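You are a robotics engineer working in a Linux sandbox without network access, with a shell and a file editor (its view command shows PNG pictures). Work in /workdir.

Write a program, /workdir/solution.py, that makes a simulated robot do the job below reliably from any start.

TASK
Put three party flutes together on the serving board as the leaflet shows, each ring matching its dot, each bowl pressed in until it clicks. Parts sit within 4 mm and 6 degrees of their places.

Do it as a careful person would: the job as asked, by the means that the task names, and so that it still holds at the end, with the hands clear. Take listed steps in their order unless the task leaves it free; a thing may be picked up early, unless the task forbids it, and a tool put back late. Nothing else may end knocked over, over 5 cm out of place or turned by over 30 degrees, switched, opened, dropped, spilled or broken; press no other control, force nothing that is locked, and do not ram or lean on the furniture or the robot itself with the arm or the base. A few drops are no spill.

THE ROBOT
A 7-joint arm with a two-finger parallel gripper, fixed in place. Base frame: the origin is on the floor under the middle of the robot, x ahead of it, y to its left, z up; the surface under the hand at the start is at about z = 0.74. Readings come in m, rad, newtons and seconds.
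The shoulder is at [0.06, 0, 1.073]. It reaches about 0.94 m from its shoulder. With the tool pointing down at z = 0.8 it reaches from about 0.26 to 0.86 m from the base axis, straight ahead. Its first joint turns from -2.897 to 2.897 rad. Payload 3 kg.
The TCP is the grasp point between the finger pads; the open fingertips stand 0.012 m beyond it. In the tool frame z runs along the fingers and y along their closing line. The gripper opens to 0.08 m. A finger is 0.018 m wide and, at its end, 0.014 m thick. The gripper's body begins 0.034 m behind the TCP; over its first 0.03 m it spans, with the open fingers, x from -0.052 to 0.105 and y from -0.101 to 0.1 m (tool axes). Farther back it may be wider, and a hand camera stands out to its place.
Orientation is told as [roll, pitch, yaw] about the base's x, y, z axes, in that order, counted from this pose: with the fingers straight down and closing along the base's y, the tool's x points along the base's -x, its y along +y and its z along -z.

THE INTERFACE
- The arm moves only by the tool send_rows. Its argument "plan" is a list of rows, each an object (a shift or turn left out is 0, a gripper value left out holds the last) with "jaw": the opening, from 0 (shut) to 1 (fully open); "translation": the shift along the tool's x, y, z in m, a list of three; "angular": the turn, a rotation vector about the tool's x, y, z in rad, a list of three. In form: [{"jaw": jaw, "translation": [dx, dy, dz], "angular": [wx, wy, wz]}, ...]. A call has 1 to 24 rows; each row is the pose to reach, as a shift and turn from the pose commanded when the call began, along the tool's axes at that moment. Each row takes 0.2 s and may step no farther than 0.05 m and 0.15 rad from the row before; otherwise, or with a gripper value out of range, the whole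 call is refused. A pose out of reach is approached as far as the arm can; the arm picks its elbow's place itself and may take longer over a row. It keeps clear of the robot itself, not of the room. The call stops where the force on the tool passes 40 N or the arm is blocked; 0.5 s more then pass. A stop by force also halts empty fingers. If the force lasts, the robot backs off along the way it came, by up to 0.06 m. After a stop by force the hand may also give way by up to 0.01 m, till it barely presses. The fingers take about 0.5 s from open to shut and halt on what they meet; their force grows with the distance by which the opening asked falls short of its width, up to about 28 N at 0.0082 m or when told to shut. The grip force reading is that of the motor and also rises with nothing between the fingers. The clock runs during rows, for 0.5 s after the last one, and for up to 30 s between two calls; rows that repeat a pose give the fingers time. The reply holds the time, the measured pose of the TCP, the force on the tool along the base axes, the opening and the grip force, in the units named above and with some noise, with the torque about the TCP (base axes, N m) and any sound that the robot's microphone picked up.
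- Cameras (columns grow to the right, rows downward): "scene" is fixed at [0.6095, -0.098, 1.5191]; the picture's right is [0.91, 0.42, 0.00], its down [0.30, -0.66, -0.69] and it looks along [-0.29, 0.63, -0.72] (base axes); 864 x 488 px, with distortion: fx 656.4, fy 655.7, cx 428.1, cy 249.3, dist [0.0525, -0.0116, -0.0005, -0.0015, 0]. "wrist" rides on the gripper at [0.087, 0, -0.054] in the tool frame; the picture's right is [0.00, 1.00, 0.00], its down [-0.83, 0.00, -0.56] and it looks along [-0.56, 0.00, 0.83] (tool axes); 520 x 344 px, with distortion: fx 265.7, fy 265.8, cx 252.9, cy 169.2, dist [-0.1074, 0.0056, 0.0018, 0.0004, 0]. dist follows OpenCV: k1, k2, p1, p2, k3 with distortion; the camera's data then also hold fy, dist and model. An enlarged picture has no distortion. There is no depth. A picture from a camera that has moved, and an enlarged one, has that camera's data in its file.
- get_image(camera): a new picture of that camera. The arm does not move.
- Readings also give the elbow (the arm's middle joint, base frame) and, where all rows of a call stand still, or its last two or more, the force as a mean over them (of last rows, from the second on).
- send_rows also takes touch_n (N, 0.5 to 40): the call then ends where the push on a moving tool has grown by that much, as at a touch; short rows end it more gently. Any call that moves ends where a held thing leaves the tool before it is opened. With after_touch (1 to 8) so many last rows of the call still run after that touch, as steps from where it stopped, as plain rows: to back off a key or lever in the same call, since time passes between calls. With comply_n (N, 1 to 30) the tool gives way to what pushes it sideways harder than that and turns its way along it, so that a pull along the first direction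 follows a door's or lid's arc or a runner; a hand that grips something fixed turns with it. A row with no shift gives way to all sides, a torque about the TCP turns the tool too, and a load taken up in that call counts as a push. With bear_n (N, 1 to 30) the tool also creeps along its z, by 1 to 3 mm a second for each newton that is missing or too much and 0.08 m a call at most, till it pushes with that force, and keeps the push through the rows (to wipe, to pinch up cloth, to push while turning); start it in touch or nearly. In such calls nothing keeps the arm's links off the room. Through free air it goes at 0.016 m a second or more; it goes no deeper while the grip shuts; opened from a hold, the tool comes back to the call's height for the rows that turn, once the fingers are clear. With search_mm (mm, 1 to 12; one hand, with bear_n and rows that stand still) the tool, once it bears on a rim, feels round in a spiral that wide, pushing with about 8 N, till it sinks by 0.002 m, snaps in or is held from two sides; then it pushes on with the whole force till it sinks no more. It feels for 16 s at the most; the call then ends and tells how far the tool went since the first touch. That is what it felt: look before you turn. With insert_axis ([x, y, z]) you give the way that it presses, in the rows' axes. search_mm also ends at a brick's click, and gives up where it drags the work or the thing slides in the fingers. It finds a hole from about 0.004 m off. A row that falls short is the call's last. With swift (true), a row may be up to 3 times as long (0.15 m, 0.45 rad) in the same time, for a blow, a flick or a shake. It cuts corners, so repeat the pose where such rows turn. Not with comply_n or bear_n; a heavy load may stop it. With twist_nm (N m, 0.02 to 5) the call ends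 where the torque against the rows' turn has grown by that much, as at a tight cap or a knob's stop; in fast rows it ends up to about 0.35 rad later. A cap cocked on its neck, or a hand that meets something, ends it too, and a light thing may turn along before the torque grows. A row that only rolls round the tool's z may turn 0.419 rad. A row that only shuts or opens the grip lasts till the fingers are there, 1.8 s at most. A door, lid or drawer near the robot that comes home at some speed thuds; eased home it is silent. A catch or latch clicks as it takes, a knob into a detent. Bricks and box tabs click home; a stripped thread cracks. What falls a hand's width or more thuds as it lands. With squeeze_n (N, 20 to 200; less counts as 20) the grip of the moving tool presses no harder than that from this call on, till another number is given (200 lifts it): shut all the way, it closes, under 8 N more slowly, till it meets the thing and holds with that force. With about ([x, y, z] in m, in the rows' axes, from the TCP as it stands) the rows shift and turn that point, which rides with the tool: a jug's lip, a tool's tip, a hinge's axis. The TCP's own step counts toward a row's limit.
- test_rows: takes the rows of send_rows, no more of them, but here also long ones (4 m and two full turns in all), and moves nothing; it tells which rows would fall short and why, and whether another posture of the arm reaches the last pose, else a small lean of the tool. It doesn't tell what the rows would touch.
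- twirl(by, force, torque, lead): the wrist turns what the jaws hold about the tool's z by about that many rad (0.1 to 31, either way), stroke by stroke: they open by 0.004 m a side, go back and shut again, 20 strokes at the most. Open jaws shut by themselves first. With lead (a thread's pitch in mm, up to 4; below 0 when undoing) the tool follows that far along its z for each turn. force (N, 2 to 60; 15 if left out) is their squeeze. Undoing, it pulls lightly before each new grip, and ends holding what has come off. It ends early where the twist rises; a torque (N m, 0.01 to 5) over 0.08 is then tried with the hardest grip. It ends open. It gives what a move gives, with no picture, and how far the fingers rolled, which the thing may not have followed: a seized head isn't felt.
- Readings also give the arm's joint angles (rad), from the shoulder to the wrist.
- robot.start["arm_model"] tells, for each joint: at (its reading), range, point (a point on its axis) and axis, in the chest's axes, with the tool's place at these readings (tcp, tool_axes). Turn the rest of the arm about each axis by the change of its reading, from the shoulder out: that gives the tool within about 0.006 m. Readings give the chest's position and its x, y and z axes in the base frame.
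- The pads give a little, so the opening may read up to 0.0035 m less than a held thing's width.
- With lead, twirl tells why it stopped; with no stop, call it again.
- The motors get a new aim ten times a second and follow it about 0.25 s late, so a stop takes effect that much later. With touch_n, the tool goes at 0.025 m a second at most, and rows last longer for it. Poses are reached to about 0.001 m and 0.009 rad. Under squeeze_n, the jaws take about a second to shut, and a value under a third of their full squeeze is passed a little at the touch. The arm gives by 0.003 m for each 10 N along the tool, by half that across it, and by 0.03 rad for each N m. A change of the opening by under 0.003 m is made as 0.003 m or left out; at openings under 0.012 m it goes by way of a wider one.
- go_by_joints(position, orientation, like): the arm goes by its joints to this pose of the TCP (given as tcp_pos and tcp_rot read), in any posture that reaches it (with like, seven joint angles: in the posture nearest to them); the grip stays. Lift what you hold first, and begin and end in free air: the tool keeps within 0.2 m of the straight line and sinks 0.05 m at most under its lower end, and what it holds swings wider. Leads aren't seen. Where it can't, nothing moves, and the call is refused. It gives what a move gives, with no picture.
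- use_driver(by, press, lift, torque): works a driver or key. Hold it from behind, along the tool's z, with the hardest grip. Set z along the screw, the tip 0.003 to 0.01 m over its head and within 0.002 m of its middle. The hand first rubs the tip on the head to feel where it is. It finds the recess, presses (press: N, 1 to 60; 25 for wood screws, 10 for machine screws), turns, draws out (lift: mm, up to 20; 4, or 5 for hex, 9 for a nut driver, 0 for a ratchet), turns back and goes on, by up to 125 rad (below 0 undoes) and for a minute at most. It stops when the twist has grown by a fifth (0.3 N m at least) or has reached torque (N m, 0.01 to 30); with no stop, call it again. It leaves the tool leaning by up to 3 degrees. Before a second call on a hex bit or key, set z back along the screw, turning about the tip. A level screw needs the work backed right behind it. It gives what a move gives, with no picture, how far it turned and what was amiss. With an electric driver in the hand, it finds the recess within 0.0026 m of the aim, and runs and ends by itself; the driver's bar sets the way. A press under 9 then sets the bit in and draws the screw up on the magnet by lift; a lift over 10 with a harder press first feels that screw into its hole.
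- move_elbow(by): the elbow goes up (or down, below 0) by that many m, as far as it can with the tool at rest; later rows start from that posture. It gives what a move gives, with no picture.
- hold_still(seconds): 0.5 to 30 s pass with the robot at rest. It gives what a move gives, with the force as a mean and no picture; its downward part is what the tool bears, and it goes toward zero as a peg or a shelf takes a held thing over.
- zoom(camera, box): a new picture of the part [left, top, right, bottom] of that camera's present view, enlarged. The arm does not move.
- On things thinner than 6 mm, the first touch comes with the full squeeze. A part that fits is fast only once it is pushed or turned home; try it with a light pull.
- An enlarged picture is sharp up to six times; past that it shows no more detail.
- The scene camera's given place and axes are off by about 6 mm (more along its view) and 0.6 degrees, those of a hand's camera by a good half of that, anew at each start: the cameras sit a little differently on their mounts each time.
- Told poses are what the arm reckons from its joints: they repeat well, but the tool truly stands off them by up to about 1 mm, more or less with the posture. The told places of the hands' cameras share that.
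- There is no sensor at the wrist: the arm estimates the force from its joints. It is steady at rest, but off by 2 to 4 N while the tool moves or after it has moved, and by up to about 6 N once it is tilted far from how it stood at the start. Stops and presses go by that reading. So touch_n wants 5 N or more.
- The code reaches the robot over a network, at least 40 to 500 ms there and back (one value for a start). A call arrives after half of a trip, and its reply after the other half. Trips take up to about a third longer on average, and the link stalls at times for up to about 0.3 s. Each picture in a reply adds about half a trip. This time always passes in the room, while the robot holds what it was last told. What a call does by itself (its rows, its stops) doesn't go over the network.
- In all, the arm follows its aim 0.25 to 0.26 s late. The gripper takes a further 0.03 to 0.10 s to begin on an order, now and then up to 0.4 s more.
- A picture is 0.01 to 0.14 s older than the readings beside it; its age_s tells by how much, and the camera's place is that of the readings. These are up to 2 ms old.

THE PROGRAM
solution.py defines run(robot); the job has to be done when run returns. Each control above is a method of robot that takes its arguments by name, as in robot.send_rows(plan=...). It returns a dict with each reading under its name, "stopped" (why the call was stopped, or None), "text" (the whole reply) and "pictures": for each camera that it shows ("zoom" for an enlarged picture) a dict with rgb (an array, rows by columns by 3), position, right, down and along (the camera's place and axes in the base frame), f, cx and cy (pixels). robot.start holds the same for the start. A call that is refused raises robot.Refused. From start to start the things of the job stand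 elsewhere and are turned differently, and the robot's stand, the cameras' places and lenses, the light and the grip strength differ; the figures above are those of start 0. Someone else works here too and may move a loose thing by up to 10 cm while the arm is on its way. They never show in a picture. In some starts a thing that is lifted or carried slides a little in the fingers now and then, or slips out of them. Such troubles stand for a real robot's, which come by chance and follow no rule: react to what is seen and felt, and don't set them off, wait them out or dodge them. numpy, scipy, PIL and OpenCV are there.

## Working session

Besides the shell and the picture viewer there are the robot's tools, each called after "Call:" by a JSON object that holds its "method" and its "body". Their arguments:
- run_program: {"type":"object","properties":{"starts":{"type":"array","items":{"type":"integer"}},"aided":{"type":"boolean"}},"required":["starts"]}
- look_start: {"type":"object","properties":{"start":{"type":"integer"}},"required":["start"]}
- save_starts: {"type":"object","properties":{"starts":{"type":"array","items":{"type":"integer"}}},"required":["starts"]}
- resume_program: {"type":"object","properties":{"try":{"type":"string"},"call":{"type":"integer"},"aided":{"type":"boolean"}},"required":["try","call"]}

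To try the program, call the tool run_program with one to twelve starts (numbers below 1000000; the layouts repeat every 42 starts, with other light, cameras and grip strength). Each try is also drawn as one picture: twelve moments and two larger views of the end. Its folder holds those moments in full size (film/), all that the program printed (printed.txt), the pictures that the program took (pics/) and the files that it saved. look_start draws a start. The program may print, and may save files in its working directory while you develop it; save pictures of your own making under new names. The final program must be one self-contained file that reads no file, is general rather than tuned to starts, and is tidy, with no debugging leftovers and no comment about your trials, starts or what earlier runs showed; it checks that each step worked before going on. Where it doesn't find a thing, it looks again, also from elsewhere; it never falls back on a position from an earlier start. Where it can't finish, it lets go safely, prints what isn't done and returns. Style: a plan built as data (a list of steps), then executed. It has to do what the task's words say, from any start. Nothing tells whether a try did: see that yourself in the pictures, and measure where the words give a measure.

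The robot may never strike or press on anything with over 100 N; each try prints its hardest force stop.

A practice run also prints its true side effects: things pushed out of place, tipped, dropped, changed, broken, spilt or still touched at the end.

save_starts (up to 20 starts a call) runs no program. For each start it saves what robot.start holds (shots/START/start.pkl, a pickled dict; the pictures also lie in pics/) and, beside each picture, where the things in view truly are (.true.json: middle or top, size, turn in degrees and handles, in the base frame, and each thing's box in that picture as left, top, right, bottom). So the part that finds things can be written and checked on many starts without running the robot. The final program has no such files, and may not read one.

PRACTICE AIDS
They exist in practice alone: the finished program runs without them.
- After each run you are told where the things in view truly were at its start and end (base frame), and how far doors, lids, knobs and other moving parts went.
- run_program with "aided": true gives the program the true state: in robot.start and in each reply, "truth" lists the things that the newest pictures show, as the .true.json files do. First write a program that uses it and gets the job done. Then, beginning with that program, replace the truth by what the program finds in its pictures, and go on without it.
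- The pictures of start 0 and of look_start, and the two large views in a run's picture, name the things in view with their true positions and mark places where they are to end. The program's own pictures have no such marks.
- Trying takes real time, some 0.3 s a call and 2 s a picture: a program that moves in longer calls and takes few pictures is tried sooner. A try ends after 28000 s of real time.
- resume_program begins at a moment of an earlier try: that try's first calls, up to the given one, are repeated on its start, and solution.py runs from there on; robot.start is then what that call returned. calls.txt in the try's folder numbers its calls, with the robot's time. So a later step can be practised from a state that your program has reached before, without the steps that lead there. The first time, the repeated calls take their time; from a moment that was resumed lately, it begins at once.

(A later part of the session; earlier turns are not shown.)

```bash
cd /workdir && cat src/a_head.py src/c_arm.py src/d_room.py
```

```text
"""Put three party flutes together on the serving board.

The leaflet's order is kept: the feet go into the board's recesses, each ring goes
over the foot beside the dot of its colour, and the bowls, which stand upside down,
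are taken from the side, turned over and pressed in until they click.

The plan is a list of steps (build_plan, at the end of this file). Each step tells whether
it is done, so that whatever is moved, slips or falls is simply taken up again.

Lengths are in metres, angles in radians and forces in newtons.
"""
import heapq
import itertools
import warnings
from collections import Counter
from contextlib import suppress
from copy import copy
from dataclasses import dataclass, replace
from functools import cached_property, lru_cache, partial
from typing import Callable

import cv2
import numpy as np
from scipy import ndimage
from scipy.optimize import least_squares
from scipy.spatial.transform import Rotation

UP = np.array([0.0, 0.0, 1.0])
FINGERS_DOWN = np.diag([-1.0, 1.0, -1.0])
COLOURS = ("red", "teal", "purple")


class Setback(Exception):
    """A step did not go as planned and has to be taken up again."""


# ---------------------------------------------------------------- geometry

def unit(vector):
    return np.asarray(vector, float) / np.linalg.norm(vector)


def heading(angle):
    return np.array([np.cos(angle), np.sin(angle), 0.0])


def bearing(vector):
    return np.arctan2(vector[1], vector[0])


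def full_circle(count):
    return np.linspace(-np.pi, np.pi, count, endpoint=False)


def turn(vector):
    return cv2.Rodrigues(np.asarray(vector, float))[0]


def turn_vector(matrix):
    return Rotation.from_matrix(matrix).as_rotvec()


def angle_between(a, b):
    return np.arctan2(np.linalg.norm(np.cross(a, b)), a @ b)


def square_to(axis):
    return unit(np.cross(axis, np.eye(3)[np.abs(axis).argmin()]))


def least_turn(a, b):
    """The smallest rotation that takes direction a to direction b."""
    about = np.cross(a, b)
    about = unit(about) if np.linalg.norm(about) > 1e-9 else square_to(a)
    return turn(about * angle_between(a, b))


def to_segment(points, a, b):
    share = np.clip((points - a) @ (b - a) / ((b - a) @ (b - a)), 0, 1)
    return np.linalg.norm(points - a - np.outer(share, b - a), axis=1)


def hull_order(points):
    return cv2.convexHull(points.astype(np.float32), returnPoints=False)[:, 0]


def hull(points):
    return points[hull_order(points)]


def edge_normals(polygon):
    edges = np.roll(polygon, -1, axis=0) - polygon
    return edges[:, ::-1] * [1, -1] / np.linalg.norm(edges, axis=1, keepdims=True)


def outside(polygons, points):
    """Signed distance of plane points from a union of convex polygons."""
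    distances = []
    for polygon in polygons:
        normals = edge_normals(polygon)
        distances.append((points @ normals.T - (normals * polygon).sum(1)).max(1))
    return np.min(distances, axis=0)


def disc(radius):
    return cv2.getStructuringElement(cv2.MORPH_ELLIPSE, (2 * radius + 1,) * 2)


def paint(mask, polygon, value=1, grow=0):
    corners = np.round(np.clip(polygon, -2e4, 2e4)).astype(np.int32)
    cv2.fillConvexPoly(mask, corners, value)
    if grow:
        cv2.polylines(mask, [corners], True, value, int(2 * grow))


@dataclass(eq=False)
class Pose:
    """A frame: its origin, and its axes as columns."""
    place: np.ndarray
    axes: np.ndarray

    def out(self, points):
        return np.asarray(points) @ self.axes.T + self.place

    def into(self, points):
        return (np.asarray(points) - self.place) @ self.axes

    def inverse(self):
        return Pose(-self.place @ self.axes, self.axes.T)

    def shifted(self, by):
        return Pose(self.place + by, self.axes)

    def line_to(self, goal, stride=0.04, swing=0.12):
        """Evenly spaced poses that lead from here to the goal."""
        shift, spin = goal.place - self.place, turn_vector(goal.axes @ self.axes.T)
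        count = int(max(np.linalg.norm(shift) / stride, np.linalg.norm(spin) / swing)) + 1
        return [Pose(self.place + shift * share, turn(spin * share) @ self.axes)
                for share in np.arange(1, count + 1) / count]


# ---------------------------------------------------------------- the things of the job

class Shape:
    """A turned shape made of convex pieces, each a list of (height, radius) in mm."""

    def __init__(self, waist, *pieces, creases=()):
        self.waist = waist / 1000                  # height of the thickest place
        self.creases = np.array(creases) / 1000    # circles that show within the outline
        self.pieces = [np.array(piece) / 1000 for piece in pieces]
        self.length, self.radius = np.vstack(self.pieces).max(0)
        self.sections = [hull(np.vstack([piece, piece * [1, -1]])) for piece in self.pieces]


SHAPES = {
    "dot": Shape(0, [(0, 11), (0.1, 11)]),
    "foot": Shape(3, [(0, 27.4), (2.1, 28.7), (8.5, 7.8)], [(6, 7.8), (31.3, 7.8), (32, 7.1)], creases=[(32, 5.5)]),
    "ring": Shape(5.5, [(0, 13.8), (1.6, 15.5), (9.4, 15.5), (11, 13.8)], creases=[(11, 9.5)]),
    "bowl": Shape(45, [(0, 22.2), (12, 23.5), (30, 24), (50, 23.8), (60, 23.2), (70, 21.4), (80, 18.7),
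                       (90, 15.6), (106, 5.3)],
                  [(104, 5.3), (131.5, 5.3)],
                  [(130.6, 5.3), (136.4, 6.7), (140, 6.7)],
                  [(138, 3.7), (150.5, 3.7), (152, 2.3)],
                  creases=[(0, 22.2), (3, 22.5), (106, 5.3), (140, 6.7)]),
}
PARTS = {("foot", "gold"): 3, ("bowl", "pink"): 3, **{("ring", colour): 1 for colour in COLOURS}}
PIN_LENGTH = 0.012
RING_REST = 0.008                          # height of a ring's underside on its foot


@dataclass(eq=False)
class Thing:
    """A turned thing. A bowl's axis runs from its rim to its pin."""
    kind: str
    colour: str
    base: np.ndarray
    axis: np.ndarray

    @property
    def shape(self):
        return SHAPES[self.kind]

    @property
    def middle(self):
        return self.at(self.shape.waist)

    @property
    def sort(self):
        return self.kind, self.colour

    @property
    def standing(self):
        return self.axis[2] > 0.995

    def at(self, height):
        return self.base + height * self.axis

    def agrees_with(self, other):
        return (self.sort == other.sort and np.linalg.norm(self.middle - other.middle) < 0.004
                and angle_between(self.axis, other.axis) < 0.08)

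    def moved(self, by):
        return replace(self, base=by.out(self.base), axis=by.axes @ self.axis)

    def circles(self, sizes, count):
        """Points round the axis for each (height, radius)."""
        across, angles = square_to(self.axis), full_circle(count)
        circle = np.outer(np.cos(angles), across) + np.outer(np.sin(angles), np.cross(self.axis, across))
        return [self.at(height) + radius * circle for height, radius in sizes]

    def surface(self, count, girth=1.0):
        """Points round each convex piece."""
        return [np.vstack(self.circles(piece * [1, girth], count)) for piece in self.shape.pieces]

    def distance(self, points):
        offsets = points - self.base
        heights = offsets @ self.axis
        radii = np.sqrt(np.maximum((offsets ** 2).sum(1) - heights ** 2, 0))
        return outside(self.shape.sections, np.column_stack([heights, radii]))


@dataclass(eq=False)
class Board:
    """The serving board. Its frame lies in the middle of its top, x along its length."""
    frame: Pose
    colours: tuple

    SIZE = np.array([0.270, 0.104, 0.018])
    PITCH, DOT_Y, RECESS_Y, RECESS_DEPTH = 0.088, -0.037, 0.0105, 0.006

    def spot(self, colour, y, z=0.0):
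        return self.frame.out([(self.colours.index(colour) - 1) * self.PITCH, y, z])

    @cached_property
    def dots(self):
        return [Thing("dot", colour, self.spot(colour, self.DOT_Y), UP) for colour in self.colours]

    def seat(self, kind, colour):
        """The part as it is to end at the dot of this colour."""
        floor = self.spot(colour, self.RECESS_Y, -self.RECESS_DEPTH)
        if kind == "foot":
            return Thing(kind, "gold", floor, UP)
        if kind == "ring":
            return Thing(kind, colour, floor + RING_REST * UP, UP)
        rim = SHAPES["foot"].length + SHAPES["bowl"].length - PIN_LENGTH
        return Thing(kind, "pink", floor + rim * UP, -UP)

    def nudged(self, shift, angle):
        return replace(self, frame=Pose(self.frame.place + shift, turn(angle * UP) @ self.frame.axes))

    def corners(self):
        signs = np.array(list(itertools.product((-0.5, 0.5), (-0.5, 0.5), (-1, 0))))
        return self.frame.out(signs * self.SIZE)

    def distance(self, points):
        beyond = np.abs(self.frame.into(points) + UP * self.SIZE / 2) - self.SIZE / 2
        return np.linalg.norm(np.maximum(beyond, 0), axis=-1) + np.minimum(beyond.max(-1), 0)


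# ---------------------------------------------------------------- the arm's model

OPEN = 0.08
LENS = np.array([0.087, 0.0, -0.054])      # the wrist camera in the tool frame
LENS_SLANT = 0.598                         # between the camera's view and the tool's z
POST = np.array([[-0.175, 0.16, 0.7], [-0.175, 0.16, 1.7]])     # on the robot's own stand

# The hand as boxes in the tool frame: the ranges of x, y and z.
HAND = [((-0.025, 0.025), (-0.102, 0.102), (-0.060, -0.034)),
        ((-0.032, 0.032), (-0.104, 0.104), (-0.140, -0.060)),
        ((-0.052, -0.028), (-0.018, 0.018), (-0.082, -0.041)),
        ((0.030, 0.072), (-0.006, 0.006), (-0.100, -0.068)),
        ((0.070, 0.105), (-0.015, 0.015), (-0.077, -0.040))]
WRIST = np.array([[0, 0, z, 0.048] for z in np.linspace(-0.25, -0.125, 6)])


def hand_boxes(opening):
    """The hand with its fingers at this opening."""
    boxes = list(HAND)
    for side in (-1, 1):
        for half_width, inner, outer, z in ((0.009, 0, 0.015, (-0.007, 0.012)),
                                            (0.0105, 0.008, 0.027, (-0.034, -0.007))):
            y = (side * (opening / 2 + inner), side * (opening / 2 + outer))
            boxes.append(((-half_width, half_width), y, z))
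    return boxes


@lru_cache(maxsize=32)
def hand_skin(opening):
    """Points about a centimetre apart all over the hand, in the tool frame."""
    skin = []
    for box in hand_boxes(opening):
        lines = [np.linspace(a, b, int(abs(b - a) / 0.013) + 2) for a, b in box]
        lattice = np.stack(np.meshgrid(*lines, indexing="ij"), axis=-1)
        on_skin = np.ones(lattice.shape[:3], bool)
        on_skin[1:-1, 1:-1, 1:-1] = False
        skin.append(lattice[on_skin])
    return np.vstack(skin)


def hand_balls(pose, opening, held=None):
    """The hand and what it holds as rows of (x, y, z, radius)."""
    points = np.vstack([hand_skin(round(opening, 3))] + (held.surface(10) if held else []))
    balls = np.vstack([np.pad(points, ((0, 0), (0, 1))), WRIST])
    return np.column_stack([pose.out(balls[:, :3]), balls[:, 3]])


def turns(axis, angles):
    return Rotation.from_rotvec(np.outer(angles, axis)).as_matrix()


def angle_about(axis, a, b):
    return np.arctan2(np.cross(a, b) @ axis, (a * b).sum(-1) - (a @ axis) * (b @ axis))


def two_turns(first, second, a, b, branch):
    """Angles x and y with turn(x * first) @ turn(y * second) @ a = b, and where they exist."""
    cosine, normal = first @ second, np.cross(first, second)
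    u = (b @ first - cosine * (a @ second)) / (1 - cosine ** 2)
    v = (a @ second - cosine * (b @ first)) / (1 - cosine ** 2)
    rest = ((a * a).sum(-1) - u ** 2 - v ** 2 - 2 * u * v * cosine) / (normal @ normal)
    between = np.outer(u, first) + np.outer(v, second) + np.outer(branch * np.sqrt(rest.clip(0)), normal)
    return angle_about(first, between, b), angle_about(second, a, between), rest > 0


class Arm:
    """The arm's kinematics and bulk."""

    def __init__(self, start):
        model = start["arm_model"]
        chest = Pose(np.array(start["chest position"]), np.array(start["chest axes"]).T)
        self.zero = np.array(model["at"])
        self.low, self.high = np.array(model["range"]).T
        self.low[3] = max(self.low[3], 0.5)        # the elbow is not to be stretched,
        self.low[5] = max(self.low[5], -0.15)      # nor the wrist bent backwards,
        self.high[5] = min(self.high[5], 2.4)      # nor the hand folded onto the forearm
        self.points = chest.out(model["point"])
        self.axes = np.array([unit(chest.axes @ axis) for axis in model["axis"]])
        self.rest = Pose(chest.out(model["tcp"]), turn(turn_vector(chest.axes @ np.array(model["tool_axes"]).T)))
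        shoulder, _, upper, elbow, wrist = self.points[:5]
        hinge, along, side = self.axes[3:6]
        self.links = [(2, np.linspace(shoulder, upper, 5)[2:], 0.07),
                      (3, np.linspace(elbow - 0.055 * hinge, elbow + 0.055 * hinge, 2), 0.07),
                      (4, np.linspace(wrist - 0.3 * along, wrist, 7), 0.06),
                      (4, np.linspace(wrist - 0.18 * along, wrist, 5) + 0.075 * side, 0.058)]

    def frames(self, joints):
        """How each link has moved from where the model was told."""
        frames, frame = [], Pose(np.zeros(3), np.eye(3))
        for point, axis, angle in zip(self.points, self.axes, joints - self.zero):
            spin = turn(axis * angle)
            frame = Pose(frame.out(point - spin @ point), frame.axes @ spin)
            frames.append(frame)
        return frames

    def tool(self, joints):
        last = self.frames(joints)[-1]
        return Pose(last.out(self.rest.place), last.axes @ self.rest.axes)

    def balls(self, joints):
        frames = self.frames(joints)
        return np.vstack([np.column_stack([frames[link].out(centres), np.full(len(centres), radius)])
                          for link, centres, radius in self.links])

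    def leeway(self, joints):
        return np.minimum(joints - self.low, self.high - joints)

    def own_gap(self, joints, hand):
        """How far the hand and the forearm keep from the rest of the robot."""
        links, shoulder = self.balls(joints), self.points[0]
        upper = self.frames(joints)[2].out(self.points[2])
        tests = [(np.vstack([hand, links[-9:]]), shoulder - 0.3 * UP, shoulder, 0.13),
                 (hand, shoulder, upper, 0.09),
                 (np.vstack([hand, links]), *POST, 0.04)]
        return min((to_segment(balls[:, :3], a, b) - balls[:, 3]).min() - radius for balls, a, b, radius in tests)

    def postures(self, pose):
        """The joint angles that reach a pose, solved for a sweep of the last joint."""
        sweep = np.linspace(self.low[6], self.high[6], 100) - self.zero[6]
        d7, wrist_branch, shoulder_branch = (grid.ravel() for grid in np.meshgrid(sweep, (-1, 1), (-1, 1)))
        axes, (shoulder, _, _, elbow, wrist, _, flange) = self.axes, self.points
        whole = pose.axes @ self.rest.axes.T
        six = whole @ turns(axes[6], -d7)
        back = shoulder - pose.place - whole @ (flange - self.rest.place) - six @ (wrist - flange)
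        fore, upper = wrist - elbow, shoulder - elbow
        cosine = (fore @ fore + upper @ upper - (back ** 2).sum(1)) / (2 * np.sqrt((fore @ fore) * (upper @ upper)))
        d4 = angle_about(axes[3], fore, upper) - np.arccos(cosine.clip(-1, 1))
        d5, d6, solved = two_turns(axes[4], axes[5], np.einsum("nji,nj->ni", six, back),
                                   turns(axes[3], -d4) @ upper - fore, wrist_branch)
        three = six @ turns(axes[5], -d6) @ turns(axes[4], -d5) @ turns(axes[3], -d4)
        d1, d2, _ = two_turns(axes[0], axes[1], axes[2], three @ axes[2], shoulder_branch)
        d3 = angle_about(axes[2], axes[3], turns(axes[1], -d2) @ turns(axes[0], -d1) @ three @ axes[3])
        middle = (self.low + self.high) / 2
        joints = self.zero + np.column_stack([d1, d2, d3, d4, d5, d6, d7])
        joints = (joints - middle + np.pi) % (2 * np.pi) - np.pi + middle
        return joints[solved & (np.abs(cosine) < 1) & (self.leeway(joints).min(1) > 0.08)]

    def follow(self, joints, poses):
        """The postures along these poses when the joints move as little as they can, as far as they get."""
        path = []
        for pose in poses:
            for _ in range(8):
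                frames = self.frames(joints)
                place = frames[-1].out(self.rest.place)
                miss = np.r_[pose.place - place, turn_vector(pose.axes @ (frames[-1].axes @ self.rest.axes).T)]
                if np.abs(miss).max() < 3e-4:
                    break
                axes = np.array([frame.axes @ axis for frame, axis in zip(frames, self.axes)])
                levers = place - np.array([frame.out(point) for frame, point in zip(frames, self.points)])
                rates = np.hstack([np.cross(axes, levers), axes])
                joints = joints + rates @ np.linalg.solve(rates.T @ rates + 1e-5 * np.eye(6), miss)
            if np.abs(miss).max() >= 3e-4 or self.leeway(joints).min() < 0.03:
                break
            path.append(joints)
        return path


# ---------------------------------------------------------------- what is known of the table

CELL = 0.01
GRID = np.stack(np.meshgrid(*[np.arange(-1.3, 1.3, CELL)] * 2, [0.0]), axis=-1)[:, :, 0]
CLUTTER_HEIGHT = 0.29                      # taken for all that is not seen to be bare table
REACH = 0.97
FARTHEST_MOVE = 0.13                       # of a thing that someone else puts elsewhere


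class Room:
    """The board, the parts, and where the table is free."""

    def __init__(self, scene):
        self.table = 0.74
        self.scene_camera = scene.camera.place
        self.centre = scene.on_level(scene.centre, self.table)
        self.board = None
        self.loose = []
        self.seated = set()
        self.mistaken = []                 # sightings that a closer look did not bear out
        self.in_scene = set()              # things that the scene camera has shown
        self.bare = np.zeros(GRID.shape[:2], bool)
        self.to_clutter = self.to_brink = np.full(GRID.shape[:2], -1.0)

    @property
    def seats(self):
        return [self.board.seat(*step) for step in sorted(self.seated)]

    def parts(self, sort):
        return [thing for thing in self.loose if thing.sort == sort]

    def missing(self, held):
        known = [thing.sort for thing in self.loose + self.seats + [held] if thing]
        return [sort for sort, count in PARTS.items() if known.count(sort) < count]

    def remember(self, thing):
        self.loose = [other for other in self.loose if other.sort != thing.sort
                      or np.linalg.norm(other.middle - thing.middle) > 1.6 * thing.shape.radius] + [thing]

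    def enter(self, thing):
        """Note a part that was searched for: it may be in its place after all."""
        steps = {(thing.kind, colour) for colour in COLOURS if thing.agrees_with(self.board.seat(thing.kind, colour))}
        self.seated |= steps
        if not steps:
            self.remember(thing)

    def forget(self, thing):
        self.loose = [other for other in self.loose if other is not thing]

    def at_rest(self, thing):
        """The thing as it would come to rest on the bare table from this pose."""
        lying = thing.kind == "bowl" and thing.axis[2] < 0.9
        axis = heading(bearing(thing.axis)) if lying else UP
        middle = np.r_[thing.middle[:2], self.table + (thing.shape.radius if lying else thing.shape.waist)]
        return replace(thing, base=middle - thing.shape.waist * axis, axis=axis)

    def bears(self, thing, doubt=0.008):
        """Whether a thing could be where it seems: neither sunk into the table or the board, nor up in the air."""
        points = np.vstack(thing.surface(16))
        return -doubt < min(points[:, 2].min() - self.table, self.board.distance(points).min()) < 0.04

    def plain(self, view):
        """The pixels of a view that show bare table."""
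        cells = GRID + self.table * UP
        likely = self.bare if self.bare.any() else np.abs(np.linalg.norm(GRID, axis=-1) - 0.62) < 0.15
        pixels = view.project(cells[likely & (np.linalg.norm(cells - self.centre, axis=-1) < 0.5)])
        pixels = pixels[view.shows(pixels)]
        greys = view.sample(view.value, pixels) if len(pixels) > 50 else view.value
        return view.plain(np.percentile(greys, 45))

    def chart(self, view):
        """Add to the map the bare table that a view shows joined to what is known of it."""
        cells = GRID + self.table * UP
        for thing in self.loose:
            top = thing.at(thing.shape.length) + 1e-6
            nearness = to_segment(GRID.reshape(-1, 3)[:, :2], thing.base[:2], top[:2]).reshape(self.bare.shape)
            self.bare |= nearness < thing.shape.radius + 0.018
        if self.board:
            self.bare |= self.board.distance(cells) < 0.03
        count, patches = cv2.connectedComponents(self.plain(view) & ~view.hidden, connectivity=4)
        steep = view.camera.place[2] - self.table > 0.42 * np.linalg.norm(cells - view.camera.place, axis=-1)
        pixels = view.project(cells)
        labels = ndimage.map_coordinates(patches, [pixels[..., 1], pixels[..., 0]], order=0) * steep
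        joined = np.bincount(labels[self.bare], minlength=count) > 12
        self.bare |= joined[labels] & (labels > 0)

    def measure_room(self):
        """Work out how far each cell is from unknown things, and from those or the table's edge."""
        table = ndimage.binary_opening(self.bare, iterations=2)
        radii = np.linalg.norm(GRID, axis=-1)
        sectors = np.degrees(np.arctan2(GRID[..., 1], GRID[..., 0]) + np.pi).astype(int) // 2
        edge = np.full(sectors.max() + 1, 0.6)
        np.minimum.at(edge, sectors[table], radii[table])
        clutter = ndimage.binary_opening(~self.bare & (radii > edge[sectors]), np.ones((3, 3)), border_value=1)
        distance = ndimage.distance_transform_edt
        self.to_clutter = CELL * (distance(~clutter) - distance(clutter))
        self.to_brink = CELL * distance(~clutter & (radii > edge[sectors]))

    @staticmethod
    def read(chart, points):
        cells = (points - GRID[0, 0]) / CELL
        return ndimage.map_coordinates(chart, [cells[..., 1], cells[..., 0]], order=1, mode="nearest")

    def sideroom(self):
        """A function that tells roughly how much level room balls have when they are shifted in many ways."""
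        relief = np.where(self.to_clutter < 0, self.table + CLUTTER_HEIGHT, 0).astype(np.float32)
        solids = [np.vstack(thing.surface(12)) for thing in self.loose + self.seats]
        for points in sorted(solids + ([self.board.corners()] if self.board else []), key=lambda p: p[:, 2].max()):
            paint(relief, hull((points - GRID[0, 0])[:, :2] / CELL), round(points[:, 2].max(), 3))
        tops = np.unique(relief[relief > 0])
        tiers = np.array([CELL * ndimage.distance_transform_edt(relief < top) for top in tops] + [relief * 0 + 1])

        def room(balls, shifts):
            cells = np.rint((balls[:, :2] + shifts[..., None, :2] - GRID[0, 0, :2]) / CELL).astype(int)
            cells = cells.clip(0, len(GRID) - 1)
            tier = np.searchsorted(tops, balls[:, 2] - balls[:, 3] - 0.015)
            return tiers[tier, cells[..., 1], cells[..., 0]] - balls[:, 3]

        return room

    def gaps(self, balls):
        """How much room these balls leave, beyond the least that is needed: to clutter, then to each known thing."""
        points, radii = balls[:, :3], balls[:, 3]
        heights = points[:, 2] - self.table
        gaps = [(np.maximum(self.read(self.to_clutter, points), heights - CLUTTER_HEIGHT) - radii).min(),
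                (heights - radii).min() - 0.001,
                (np.linalg.norm(points - self.scene_camera, axis=1) - radii).min() - 0.05]
        if self.board:
            gaps.append((self.board.distance(points) - radii).min() - 0.002)
        for thing in self.loose + self.seats:
            rough = to_segment(points, thing.base, thing.at(thing.shape.length)) - radii - thing.shape.radius
            near = rough < 0.04
            gaps.append((thing.distance(points[near]) - radii[near]).min() - 0.004 if near.any() else rough.min())
        return np.array(gaps)

    def free_spots(self, near):
        """Roomy places on the table, the best first."""
        cells = GRID[::3, ::3].reshape(-1, 3) + self.table * UP
        room = np.minimum(self.read(self.to_brink, cells), self.board.distance(cells))
        for thing in self.loose:
            room = np.minimum(room, thing.distance(cells))
        cost = (np.linalg.norm((cells - near)[:, :2], axis=1) - 6 * np.minimum(room, 0.15)
                + 2 * np.abs(np.linalg.norm(cells[:, :2], axis=1) - 0.6))
        return [cells[index] for index in np.argsort(cost)[:12:3] if room[index] > 0.05]

    def gone(self, view, things, fixed):
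        """Those of the things whose places a view shows empty. The fixed camera may never have shown some."""
        absent = []
        for thing in things:
            presence = view.presence(thing)
            if presence is None:
                continue
            if fixed and presence > 0.65:
                self.in_scene.add(thing)
            if presence < 0.4 and (thing in self.in_scene or not fixed):
                absent.append(thing)
        return absent

    def suspects(self, view, sort, known):
        """Pixels where a part of this sort may lie on the table or the board, besides the known things."""
        shape = SHAPES[sort[0]]
        ground = self.plain(view)
        if self.board:
            paint(ground, hull(view.project(self.board.corners())), grow=2)
        alike = [thing for thing in known if thing.colour == sort[1] or {thing.colour, sort[1]} == {"red", "pink"}]
        mask = view.mask(sort[1]) & ~view.hidden & ~view.cover(alike, 0.002)
        mask = ndimage.binary_fill_holes(cv2.morphologyEx(mask, cv2.MORPH_CLOSE, disc(1))).astype(np.uint8)
        around = np.array([heading(angle)[:2] for angle in full_circle(24)])
        for pixel, half_width in view.blobs(mask, 2):
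            place = view.on_level(pixel, self.table + shape.waist)
            radius = shape.radius * view.scale(place)
            if (0.35 < half_width / radius < 2.2 and np.linalg.norm(place[:2]) < REACH
                    and view.sample(ground, pixel + (1.8 * radius + 3) * around).mean() > 0.25):
                yield pixel

    def detect(self, view, sort, known):
        """The parts of a sort that stand upright on the table in a view."""
        found = []
        for pixel in self.suspects(view, sort, known):
            if any(outside(view.outlines(thing), pixel[None])[0] < 0 for thing in found):
                continue
            waist = SHAPES[sort[0]].waist
            thing = fit([view], Thing(*sort, view.on_level(pixel, self.table + waist) - waist * UP, UP), STANDING)
            on_board = self.board and self.board.distance(thing.base) < 0.6 * thing.shape.radius
            ruled_out = any(other.sort == sort and np.linalg.norm(other.base - thing.base) < 0.012
                            for other in found + self.mistaken)
            if (not on_board and not ruled_out and view.support(thing) > 0.62 and view.presence(thing)
                    and view.spill(thing, known + self.loose) < (0.3 if thing.kind == "bowl" else 0.12)):
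                found.append(thing)
        return found

    def observe(self, view, held=None, fixed=False):
        """Bring the list of loose parts up to date with a view; tell whether any of them has moved."""
        gone = self.gone(view, self.loose, fixed)
        self.loose = [thing for thing in self.loose if thing not in gone]
        known = self.seats + [thing for thing in self.loose if not thing.standing] + ([held] if held else [])
        changed = bool(gone)
        for sort in self.missing(held) if fixed else PARTS:
            for thing in self.detect(view, sort, known + (self.board.dots if self.board else [])):
                apart = min((np.linalg.norm(other.base - thing.base) for other in self.parts(sort)), default=np.inf)
                new = apart > 0.012 and (apart < FARTHEST_MOVE or sort in self.missing(held))
                if new or apart <= 0.012 and not fixed:
                    self.remember(thing)
                changed |= new
        return changed
```

```bash
cd /workdir && cat src/e_plan.py src/f_hand.py
```

```text
# ---------------------------------------------------------------- planning moves

LOW_LEVELS, HIGH_LEVELS = (0.03, 0.065, 0.12), (0.21, 0.26, 0.33)      # heights of passage over the table
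SWERVES = np.stack(np.meshgrid(*[0.02 * np.arange(-12, 13)] * 2, [0.0]), axis=-1)[:, :, 0]


@dataclass
class Option:
    """One way to do something: the pose to arrive at, then those to visit in straight lines."""
    cost: float
    poses: list
    part: Thing = None
    grip: Thing = None


@dataclass
class Route:
    """Up, across and down. The crossing is a list of poses or, where the posture changes, of joint angles."""
    option: Option
    rise: list
    crossing: list
    by_joints: bool
    descent: list


def sight(point, yaw, elevation, distance):
    """The pose from which the wrist camera looks at a point."""
    axes = turn(yaw * UP) @ FINGERS_DOWN @ turn([0, elevation + LENS_SLANT - np.pi / 2, 0])
    along = axes @ [-np.sin(LENS_SLANT), 0, np.cos(LENS_SLANT)]
    return Pose(point - distance * along - axes @ LENS, axes)


def holding(grip, thing, axes):
    """The pose, turned least from the given axes, in which a thing held as grip stands where thing does."""
    axes = least_turn(axes @ grip.axis, thing.axis) @ axes
    return Pose(thing.base - axes @ grip.base, axes)


def all_round(grip, thing, count):
    axes = least_turn(grip.axis, thing.axis)
    return [holding(grip, thing, turn(spin * thing.axis) @ axes) for spin in full_circle(count)]


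def through(poses):
    return [pose for a, b in zip(poses, poses[1:]) for pose in a.line_to(b, 0.03)]


def blend(start, end, step):
    """Evenly spaced postures that lead from one to another."""
    return list(np.linspace(start, end, int(np.abs((end - start) / step).max()) + 2)[1:])


def crowding(gaps):
    return np.exp(-gaps / 0.008).sum() if gaps.min() > 0 else np.inf


class Planner:
    """Chooses among options from one posture of the arm, and finds the way there."""

    def __init__(self, arm, room, joints, opening, held):
        self.arm, self.room, self.joints, self.opening, self.held = arm, room, joints, opening, held
        self.sideroom = room.sideroom()

    def gaps(self, path, held=None):
        """The least room that is left along a path: to each thing around, and to the robot itself."""
        rows = []
        for joints in path:
            hand = hand_balls(self.arm.tool(joints), self.opening, held)
            links = self.arm.balls(joints) + [0, 0, 0, 0.008]
            rows.append(np.r_[self.room.gaps(np.vstack([hand, links])), self.arm.own_gap(joints, hand)])
        return np.min(rows, axis=0)

    def strain(self, joints):
        """How awkward postures are, and how far from the present one."""
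        return (3 * np.exp(-self.arm.leeway(joints) / 0.15).sum(-1) + 0.2 * joints[..., 2] ** 2
                + np.minimum(joints[..., 1] + 0.3, 0) ** 2 + 0.08 * np.linalg.norm(joints - self.joints, axis=-1))

    def cost_of(self, joints, poses):
        """What it costs to go from a posture straight through poses; infinite if that fails."""
        steps = through([self.arm.tool(joints)] + poses)
        path = self.arm.follow(joints, steps)
        return crowding(self.gaps(path)) + self.strain(np.array(path)).max() if len(path) == len(steps) else np.inf

    def ranked(self, options):
        """Options with a posture for each, the cheapest first; each is worked out only as far as needed."""
        ticket = itertools.count()
        queue = [(option.cost, next(ticket), "hand", option, None) for option in options]
        heapq.heapify(queue)
        while queue:
            cost, _, stage, option, joints = heapq.heappop(queue)
            if cost == np.inf:
                return
            if stage == "hand":
                gaps = np.min([self.room.gaps(hand_balls(pose, self.opening)) for pose in option.poses], axis=0)
                heapq.heappush(queue, (cost + crowding(gaps), next(ticket), "posture", option, None))
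            elif stage == "posture":
                postures, taken = self.arm.postures(option.poses[0]), []
                for joints in postures[np.argsort(self.strain(postures))]:
                    if len(taken) < 5 and all(np.abs(joints - other).max() > 0.35 for other in taken):
                        taken.append(joints)
                        heapq.heappush(queue, (cost + self.strain(joints), next(ticket), "arm", option, joints))
            elif stage == "arm":
                total = option.cost + self.cost_of(joints, option.poses)
                heapq.heappush(queue, (total, next(ticket), "ready", option, joints))
            else:
                yield cost, option, joints

    def lowest(self, pose):
        balls = hand_balls(pose, self.opening, self.held)
        return (balls[:, 2] - balls[:, 3]).min() - self.room.table

    def climb(self, joints, level):
        """The postures on the way straight up till nothing of the hand is below a level."""
        pose = self.arm.tool(joints)
        rise = level - self.lowest(pose)
        return [joints] + (self.arm.follow(joints, pose.line_to(pose.shifted(rise * UP), 0.03)) if rise > 0 else [])

    def tolls(self, joints, lift):
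        """For each swerve of a posture, how bad it is to be there: near things, out of reach or off the table."""
        pose, forearm = self.arm.tool(joints).shifted(lift), self.arm.balls(joints)[-9:] + np.r_[lift, 0]
        balls = np.vstack([hand_balls(pose, self.opening, self.held)[::-5], forearm])
        gaps = self.sideroom(balls, SWERVES).min(-1)
        stretch = np.linalg.norm(forearm[3, :3] + SWERVES - self.arm.points[0], axis=-1)
        brink = self.room.read(self.room.to_brink, pose.place + SWERVES) if self.held else np.inf
        return (40 * np.exp(-gaps.clip(0) / 0.01) + 200 * (np.abs(stretch - 0.51) - 0.17).clip(0)
                + 3 * np.exp(-brink / 0.05) + np.linalg.norm(SWERVES, axis=-1))

    def passage(self, start, end):
        """Poses on an even slope from one posture to another that swerve round things, and postures near them."""
        sweep = [start] * 9 + blend(start, end, np.repeat([0.035, 0.07], [4, 3])) + [end] * 8
        poses = [self.arm.tool(joints) for joints in sweep]
        lows = np.array([self.lowest(pose) for pose in poses])
        lifts = np.outer(np.linspace(lows[0], lows[-1], len(lows)) - lows, UP)
        stepping = 0.15 * np.hypot(*np.mgrid[-1:2, -1:2])
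        totals = [np.where(SWERVES.any(-1), 1e9, 0)]
        for joints, lift in zip(sweep[1:-1], lifts[1:-1]):
            cheapest = ndimage.grey_erosion(totals[-1], structure=-stepping, mode="nearest")
            totals.append(cheapest + self.tolls(joints, lift))
        swerves = [np.zeros(3)]
        for total in totals[::-1]:
            steps = np.linalg.norm(SWERVES - swerves[-1], axis=-1) / 0.02
            swerves.append(SWERVES.reshape(-1, 3)[np.where(steps < 1.5, total + 0.15 * steps, np.inf).argmin()])
        swerves = ndimage.uniform_filter1d(np.array(swerves[::-1]), 3, axis=0)
        poses = [pose.shifted(shift) for pose, shift in zip(poses, (lifts + swerves)[:-1])] + poses[-1:]
        kept = [len(poses) - 1]
        for index in range(len(poses) - 2, -1, -1):
            if len(poses[index].line_to(poses[kept[0]], 0.012 if self.held else 0.025, 0.08)) > 1:
                kept.insert(0, index)
        return [poses[index] for index in kept], [sweep[index] for index in kept]

    def route(self, option, goal, level, dearest):
        """The way to an option at a level: in rows if they end in a fair posture, else by joints to the goal."""
        arm = self.arm
        rise, top = self.climb(self.joints, level), self.climb(goal, level)[-1]
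        poses, postures = self.passage(rise[-1], top)
        descent = poses[-1].line_to(option.poses[0], 0.03)
        at_ends = self.gaps([rise[-1], top], self.held)
        for by_joints, margin in ((False, 0.012), (True, 0.02)):
            if by_joints:
                stops = [arm.follow(joints, [pose]) for joints, pose in zip(postures, poses)][::-4][::-1]
                if not all(stops):
                    continue
                crossing = [joints for joints, in stops]
                path = [joints for a, b in zip(rise[-1:] + crossing, crossing) for joints in blend(a, b, 0.06)]
            else:
                crossing, path = poses, arm.follow(rise[-1], poses)
                if len(path) < len(poses):
                    continue
            down = arm.follow(path[-1], descent)
            if (np.all(self.gaps(path, self.held) > np.clip(at_ends - 0.004, 0.002, margin))
                    and len(down) == len(descent) and self.gaps(down, self.held).min() > 0
                    and option.cost + self.cost_of(down[-1], option.poses) < dearest):
                return Route(option, [arm.tool(joints) for joints in rise[1:]], crossing, by_joints, descent)
        return None

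    def best(self, options, shunned):
        """The route to the best option. A load is carried low; the empty hand passes over everything."""
        tried = list(shunned)
        for cost, option, goal in self.ranked(options):
            if len(tried) > len(shunned) + 15:
                break
            if all(np.abs(goal - other).max() > 0.3 for other in tried):
                tried.append(goal)
                for level in LOW_LEVELS + HIGH_LEVELS if self.held else HIGH_LEVELS:
                    route = self.route(option, goal, level, cost + 0.6)
                    if route:
                        return route
        return None


# ---------------------------------------------------------------- working the robot

TOUCH, KNOCK, HARDEST_PRESS = 7, 14, 32
SQUEEZE = 100                              # leaves the grip its full strength, but makes it shut slowly


class Hand:
    """Moves the robot and keeps track of its pose, of what it holds and of what it hears."""

    def __init__(self, robot):
        self.robot, self.arm = robot, Arm(robot.start)
        self.mounts = {"wrist": np.zeros(6), "scene": np.zeros(6)}
        self.held = None                   # the held part in the tool frame
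        self.sounds, self.stops = [], 0
        self.take(robot.start)
        self.aim = self.pose

    def take(self, reply):
        """Note the readings of a reply."""
        self.pose = Pose(np.array(reply["tcp_pos"]),
                         Rotation.from_euler("xyz", reply["tcp_rot"]).as_matrix() @ FINGERS_DOWN)
        self.joints, self.force = np.array(reply["joint angles"]), np.array(reply["ft_force"])
        self.opening = reply["grip_width"]
        if reply.get("heard"):
            self.sounds.append(str(reply["heard"]))

    @property
    def load(self):
        """The held part in the base frame."""
        return self.held and self.held.moved(self.pose)

    def hold(self, part):
        """Note where a part is in the fingers, which keep it midway between them."""
        held = part.moved(self.pose.inverse())
        self.held = replace(held, base=held.base * [1, 0, 1], axis=unit(held.axis * [1, 0, 1]))

    def view_of(self, picture, camera):
        """A view in which the robot itself is masked out."""
        view = View(picture, self.mounts[camera])
        boxes = [self.pose.out(list(itertools.product(*box))) for box in hand_boxes(self.opening)]
        wrist = np.column_stack([self.pose.out(WRIST[:, :3]), WRIST[:, 3]])
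        column = [np.r_[self.arm.points[0] - drop * UP, 0.11] for drop in (0, 0.1, 0.2, 0.3)]
        view.hide(boxes, np.vstack([wrist, self.arm.balls(self.joints), column]))
        return view

    def look(self, camera="wrist"):
        return self.view_of(self.robot.get_image(camera=camera)["pictures"][camera], camera)

    def send(self, poses, opening=None, **settings):
        """Go through poses; tell whether the last one was reached without a stop."""
        poses = [pose for a, b in zip([self.aim] + poses, poses) for pose in a.line_to(b, 0.048, 0.145)]
        jaw = {} if opening is None else {"jaw": float(np.clip(opening / OPEN, 0, 1))}
        for first in range(0, len(poses), 24):
            batch = poses[first:first + 24]
            rows = [{"translation": self.aim.into(pose.place).tolist(),
                     "angular": turn_vector(self.aim.axes.T @ pose.axes).tolist(), **jaw} for pose in batch]
            if not self.arrive(self.robot.send_rows(plan=rows, **settings), batch[-1]):
                return False
        return True

    def arrive(self, reply, goal):
        """Tell whether a move reached its goal, after making sure that its load is still there."""
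        self.take(reply)
        reached = not reply["stopped"] and "out of reach" not in reply["text"]
        self.aim = goal if reached else self.pose
        if self.held and (self.opening < 0.004 or "left the tool" in str(reply["stopped"])):
            kind, self.held = self.held.kind, None
            raise Setback(f"the {kind} left the fingers")
        return reached

    def go(self, poses, opening=None, **settings):
        if not self.send(poses, opening, **settings):
            self.stops += 1
            self.wait()
            raise Setback("the arm was stopped on its way")

    def creep(self, poses):
        """Go slowly, and come back a little from anything that is met."""
        start = self.aim
        if not self.send(poses, touch_n=KNOCK):
            self.send(self.aim.line_to(start, 0.01)[:1])
            raise Setback("the hand met something on its way")

    def wait(self):
        self.send([self.aim] * 2)

    def swing(self, path):
        """Go by joints through postures that lie close together; tell whether each was reached."""
        for joints in path:
            goal = self.arm.tool(joints)
            with warnings.catch_warnings():
                warnings.simplefilter("ignore")        # a level tool's roll and yaw are one and the same
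                angles = Rotation.from_matrix(goal.axes @ FINGERS_DOWN).as_euler("xyz")
            try:
                reached = self.arrive(self.robot.go_by_joints(
                    position=goal.place.tolist(), orientation=angles.tolist(), like=joints.tolist()), goal)
            except self.robot.Refused:
                reached = self.send([goal])
            if not reached or np.abs(self.arm.balls(self.joints) - self.arm.balls(joints)).max() > 0.06:
                self.wait()
                return False
        return True

    def shift(self, by, stride=0.03, **settings):
        return self.send(self.aim.line_to(self.aim.shifted(by), stride), **settings)

    def settle(self, goal, lead=np.zeros(3), within=0.0004):
        """Go to a nearby pose and work off what is left, judged at a point given in the tool frame."""
        for attempt in range(4):
            spin = goal.axes @ self.pose.axes.T if attempt == 0 else np.eye(3)
            now, wanted = self.pose.out(lead), goal.out(lead)
            if attempt and np.linalg.norm(wanted - now) < within:
                return
            self.creep(self.aim.line_to(Pose(wanted + spin @ (self.aim.place - now), spin @ self.aim.axes), 0.02))

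    def grip(self, opening):
        """Move the fingers gently, and again if a stop by force has halted them."""
        for _ in range(3):
            if self.send([self.aim], opening, squeeze_n=SQUEEZE):
                return

    def release(self, by=0.016):
        self.held = None
        self.grip(self.opening + by)
```

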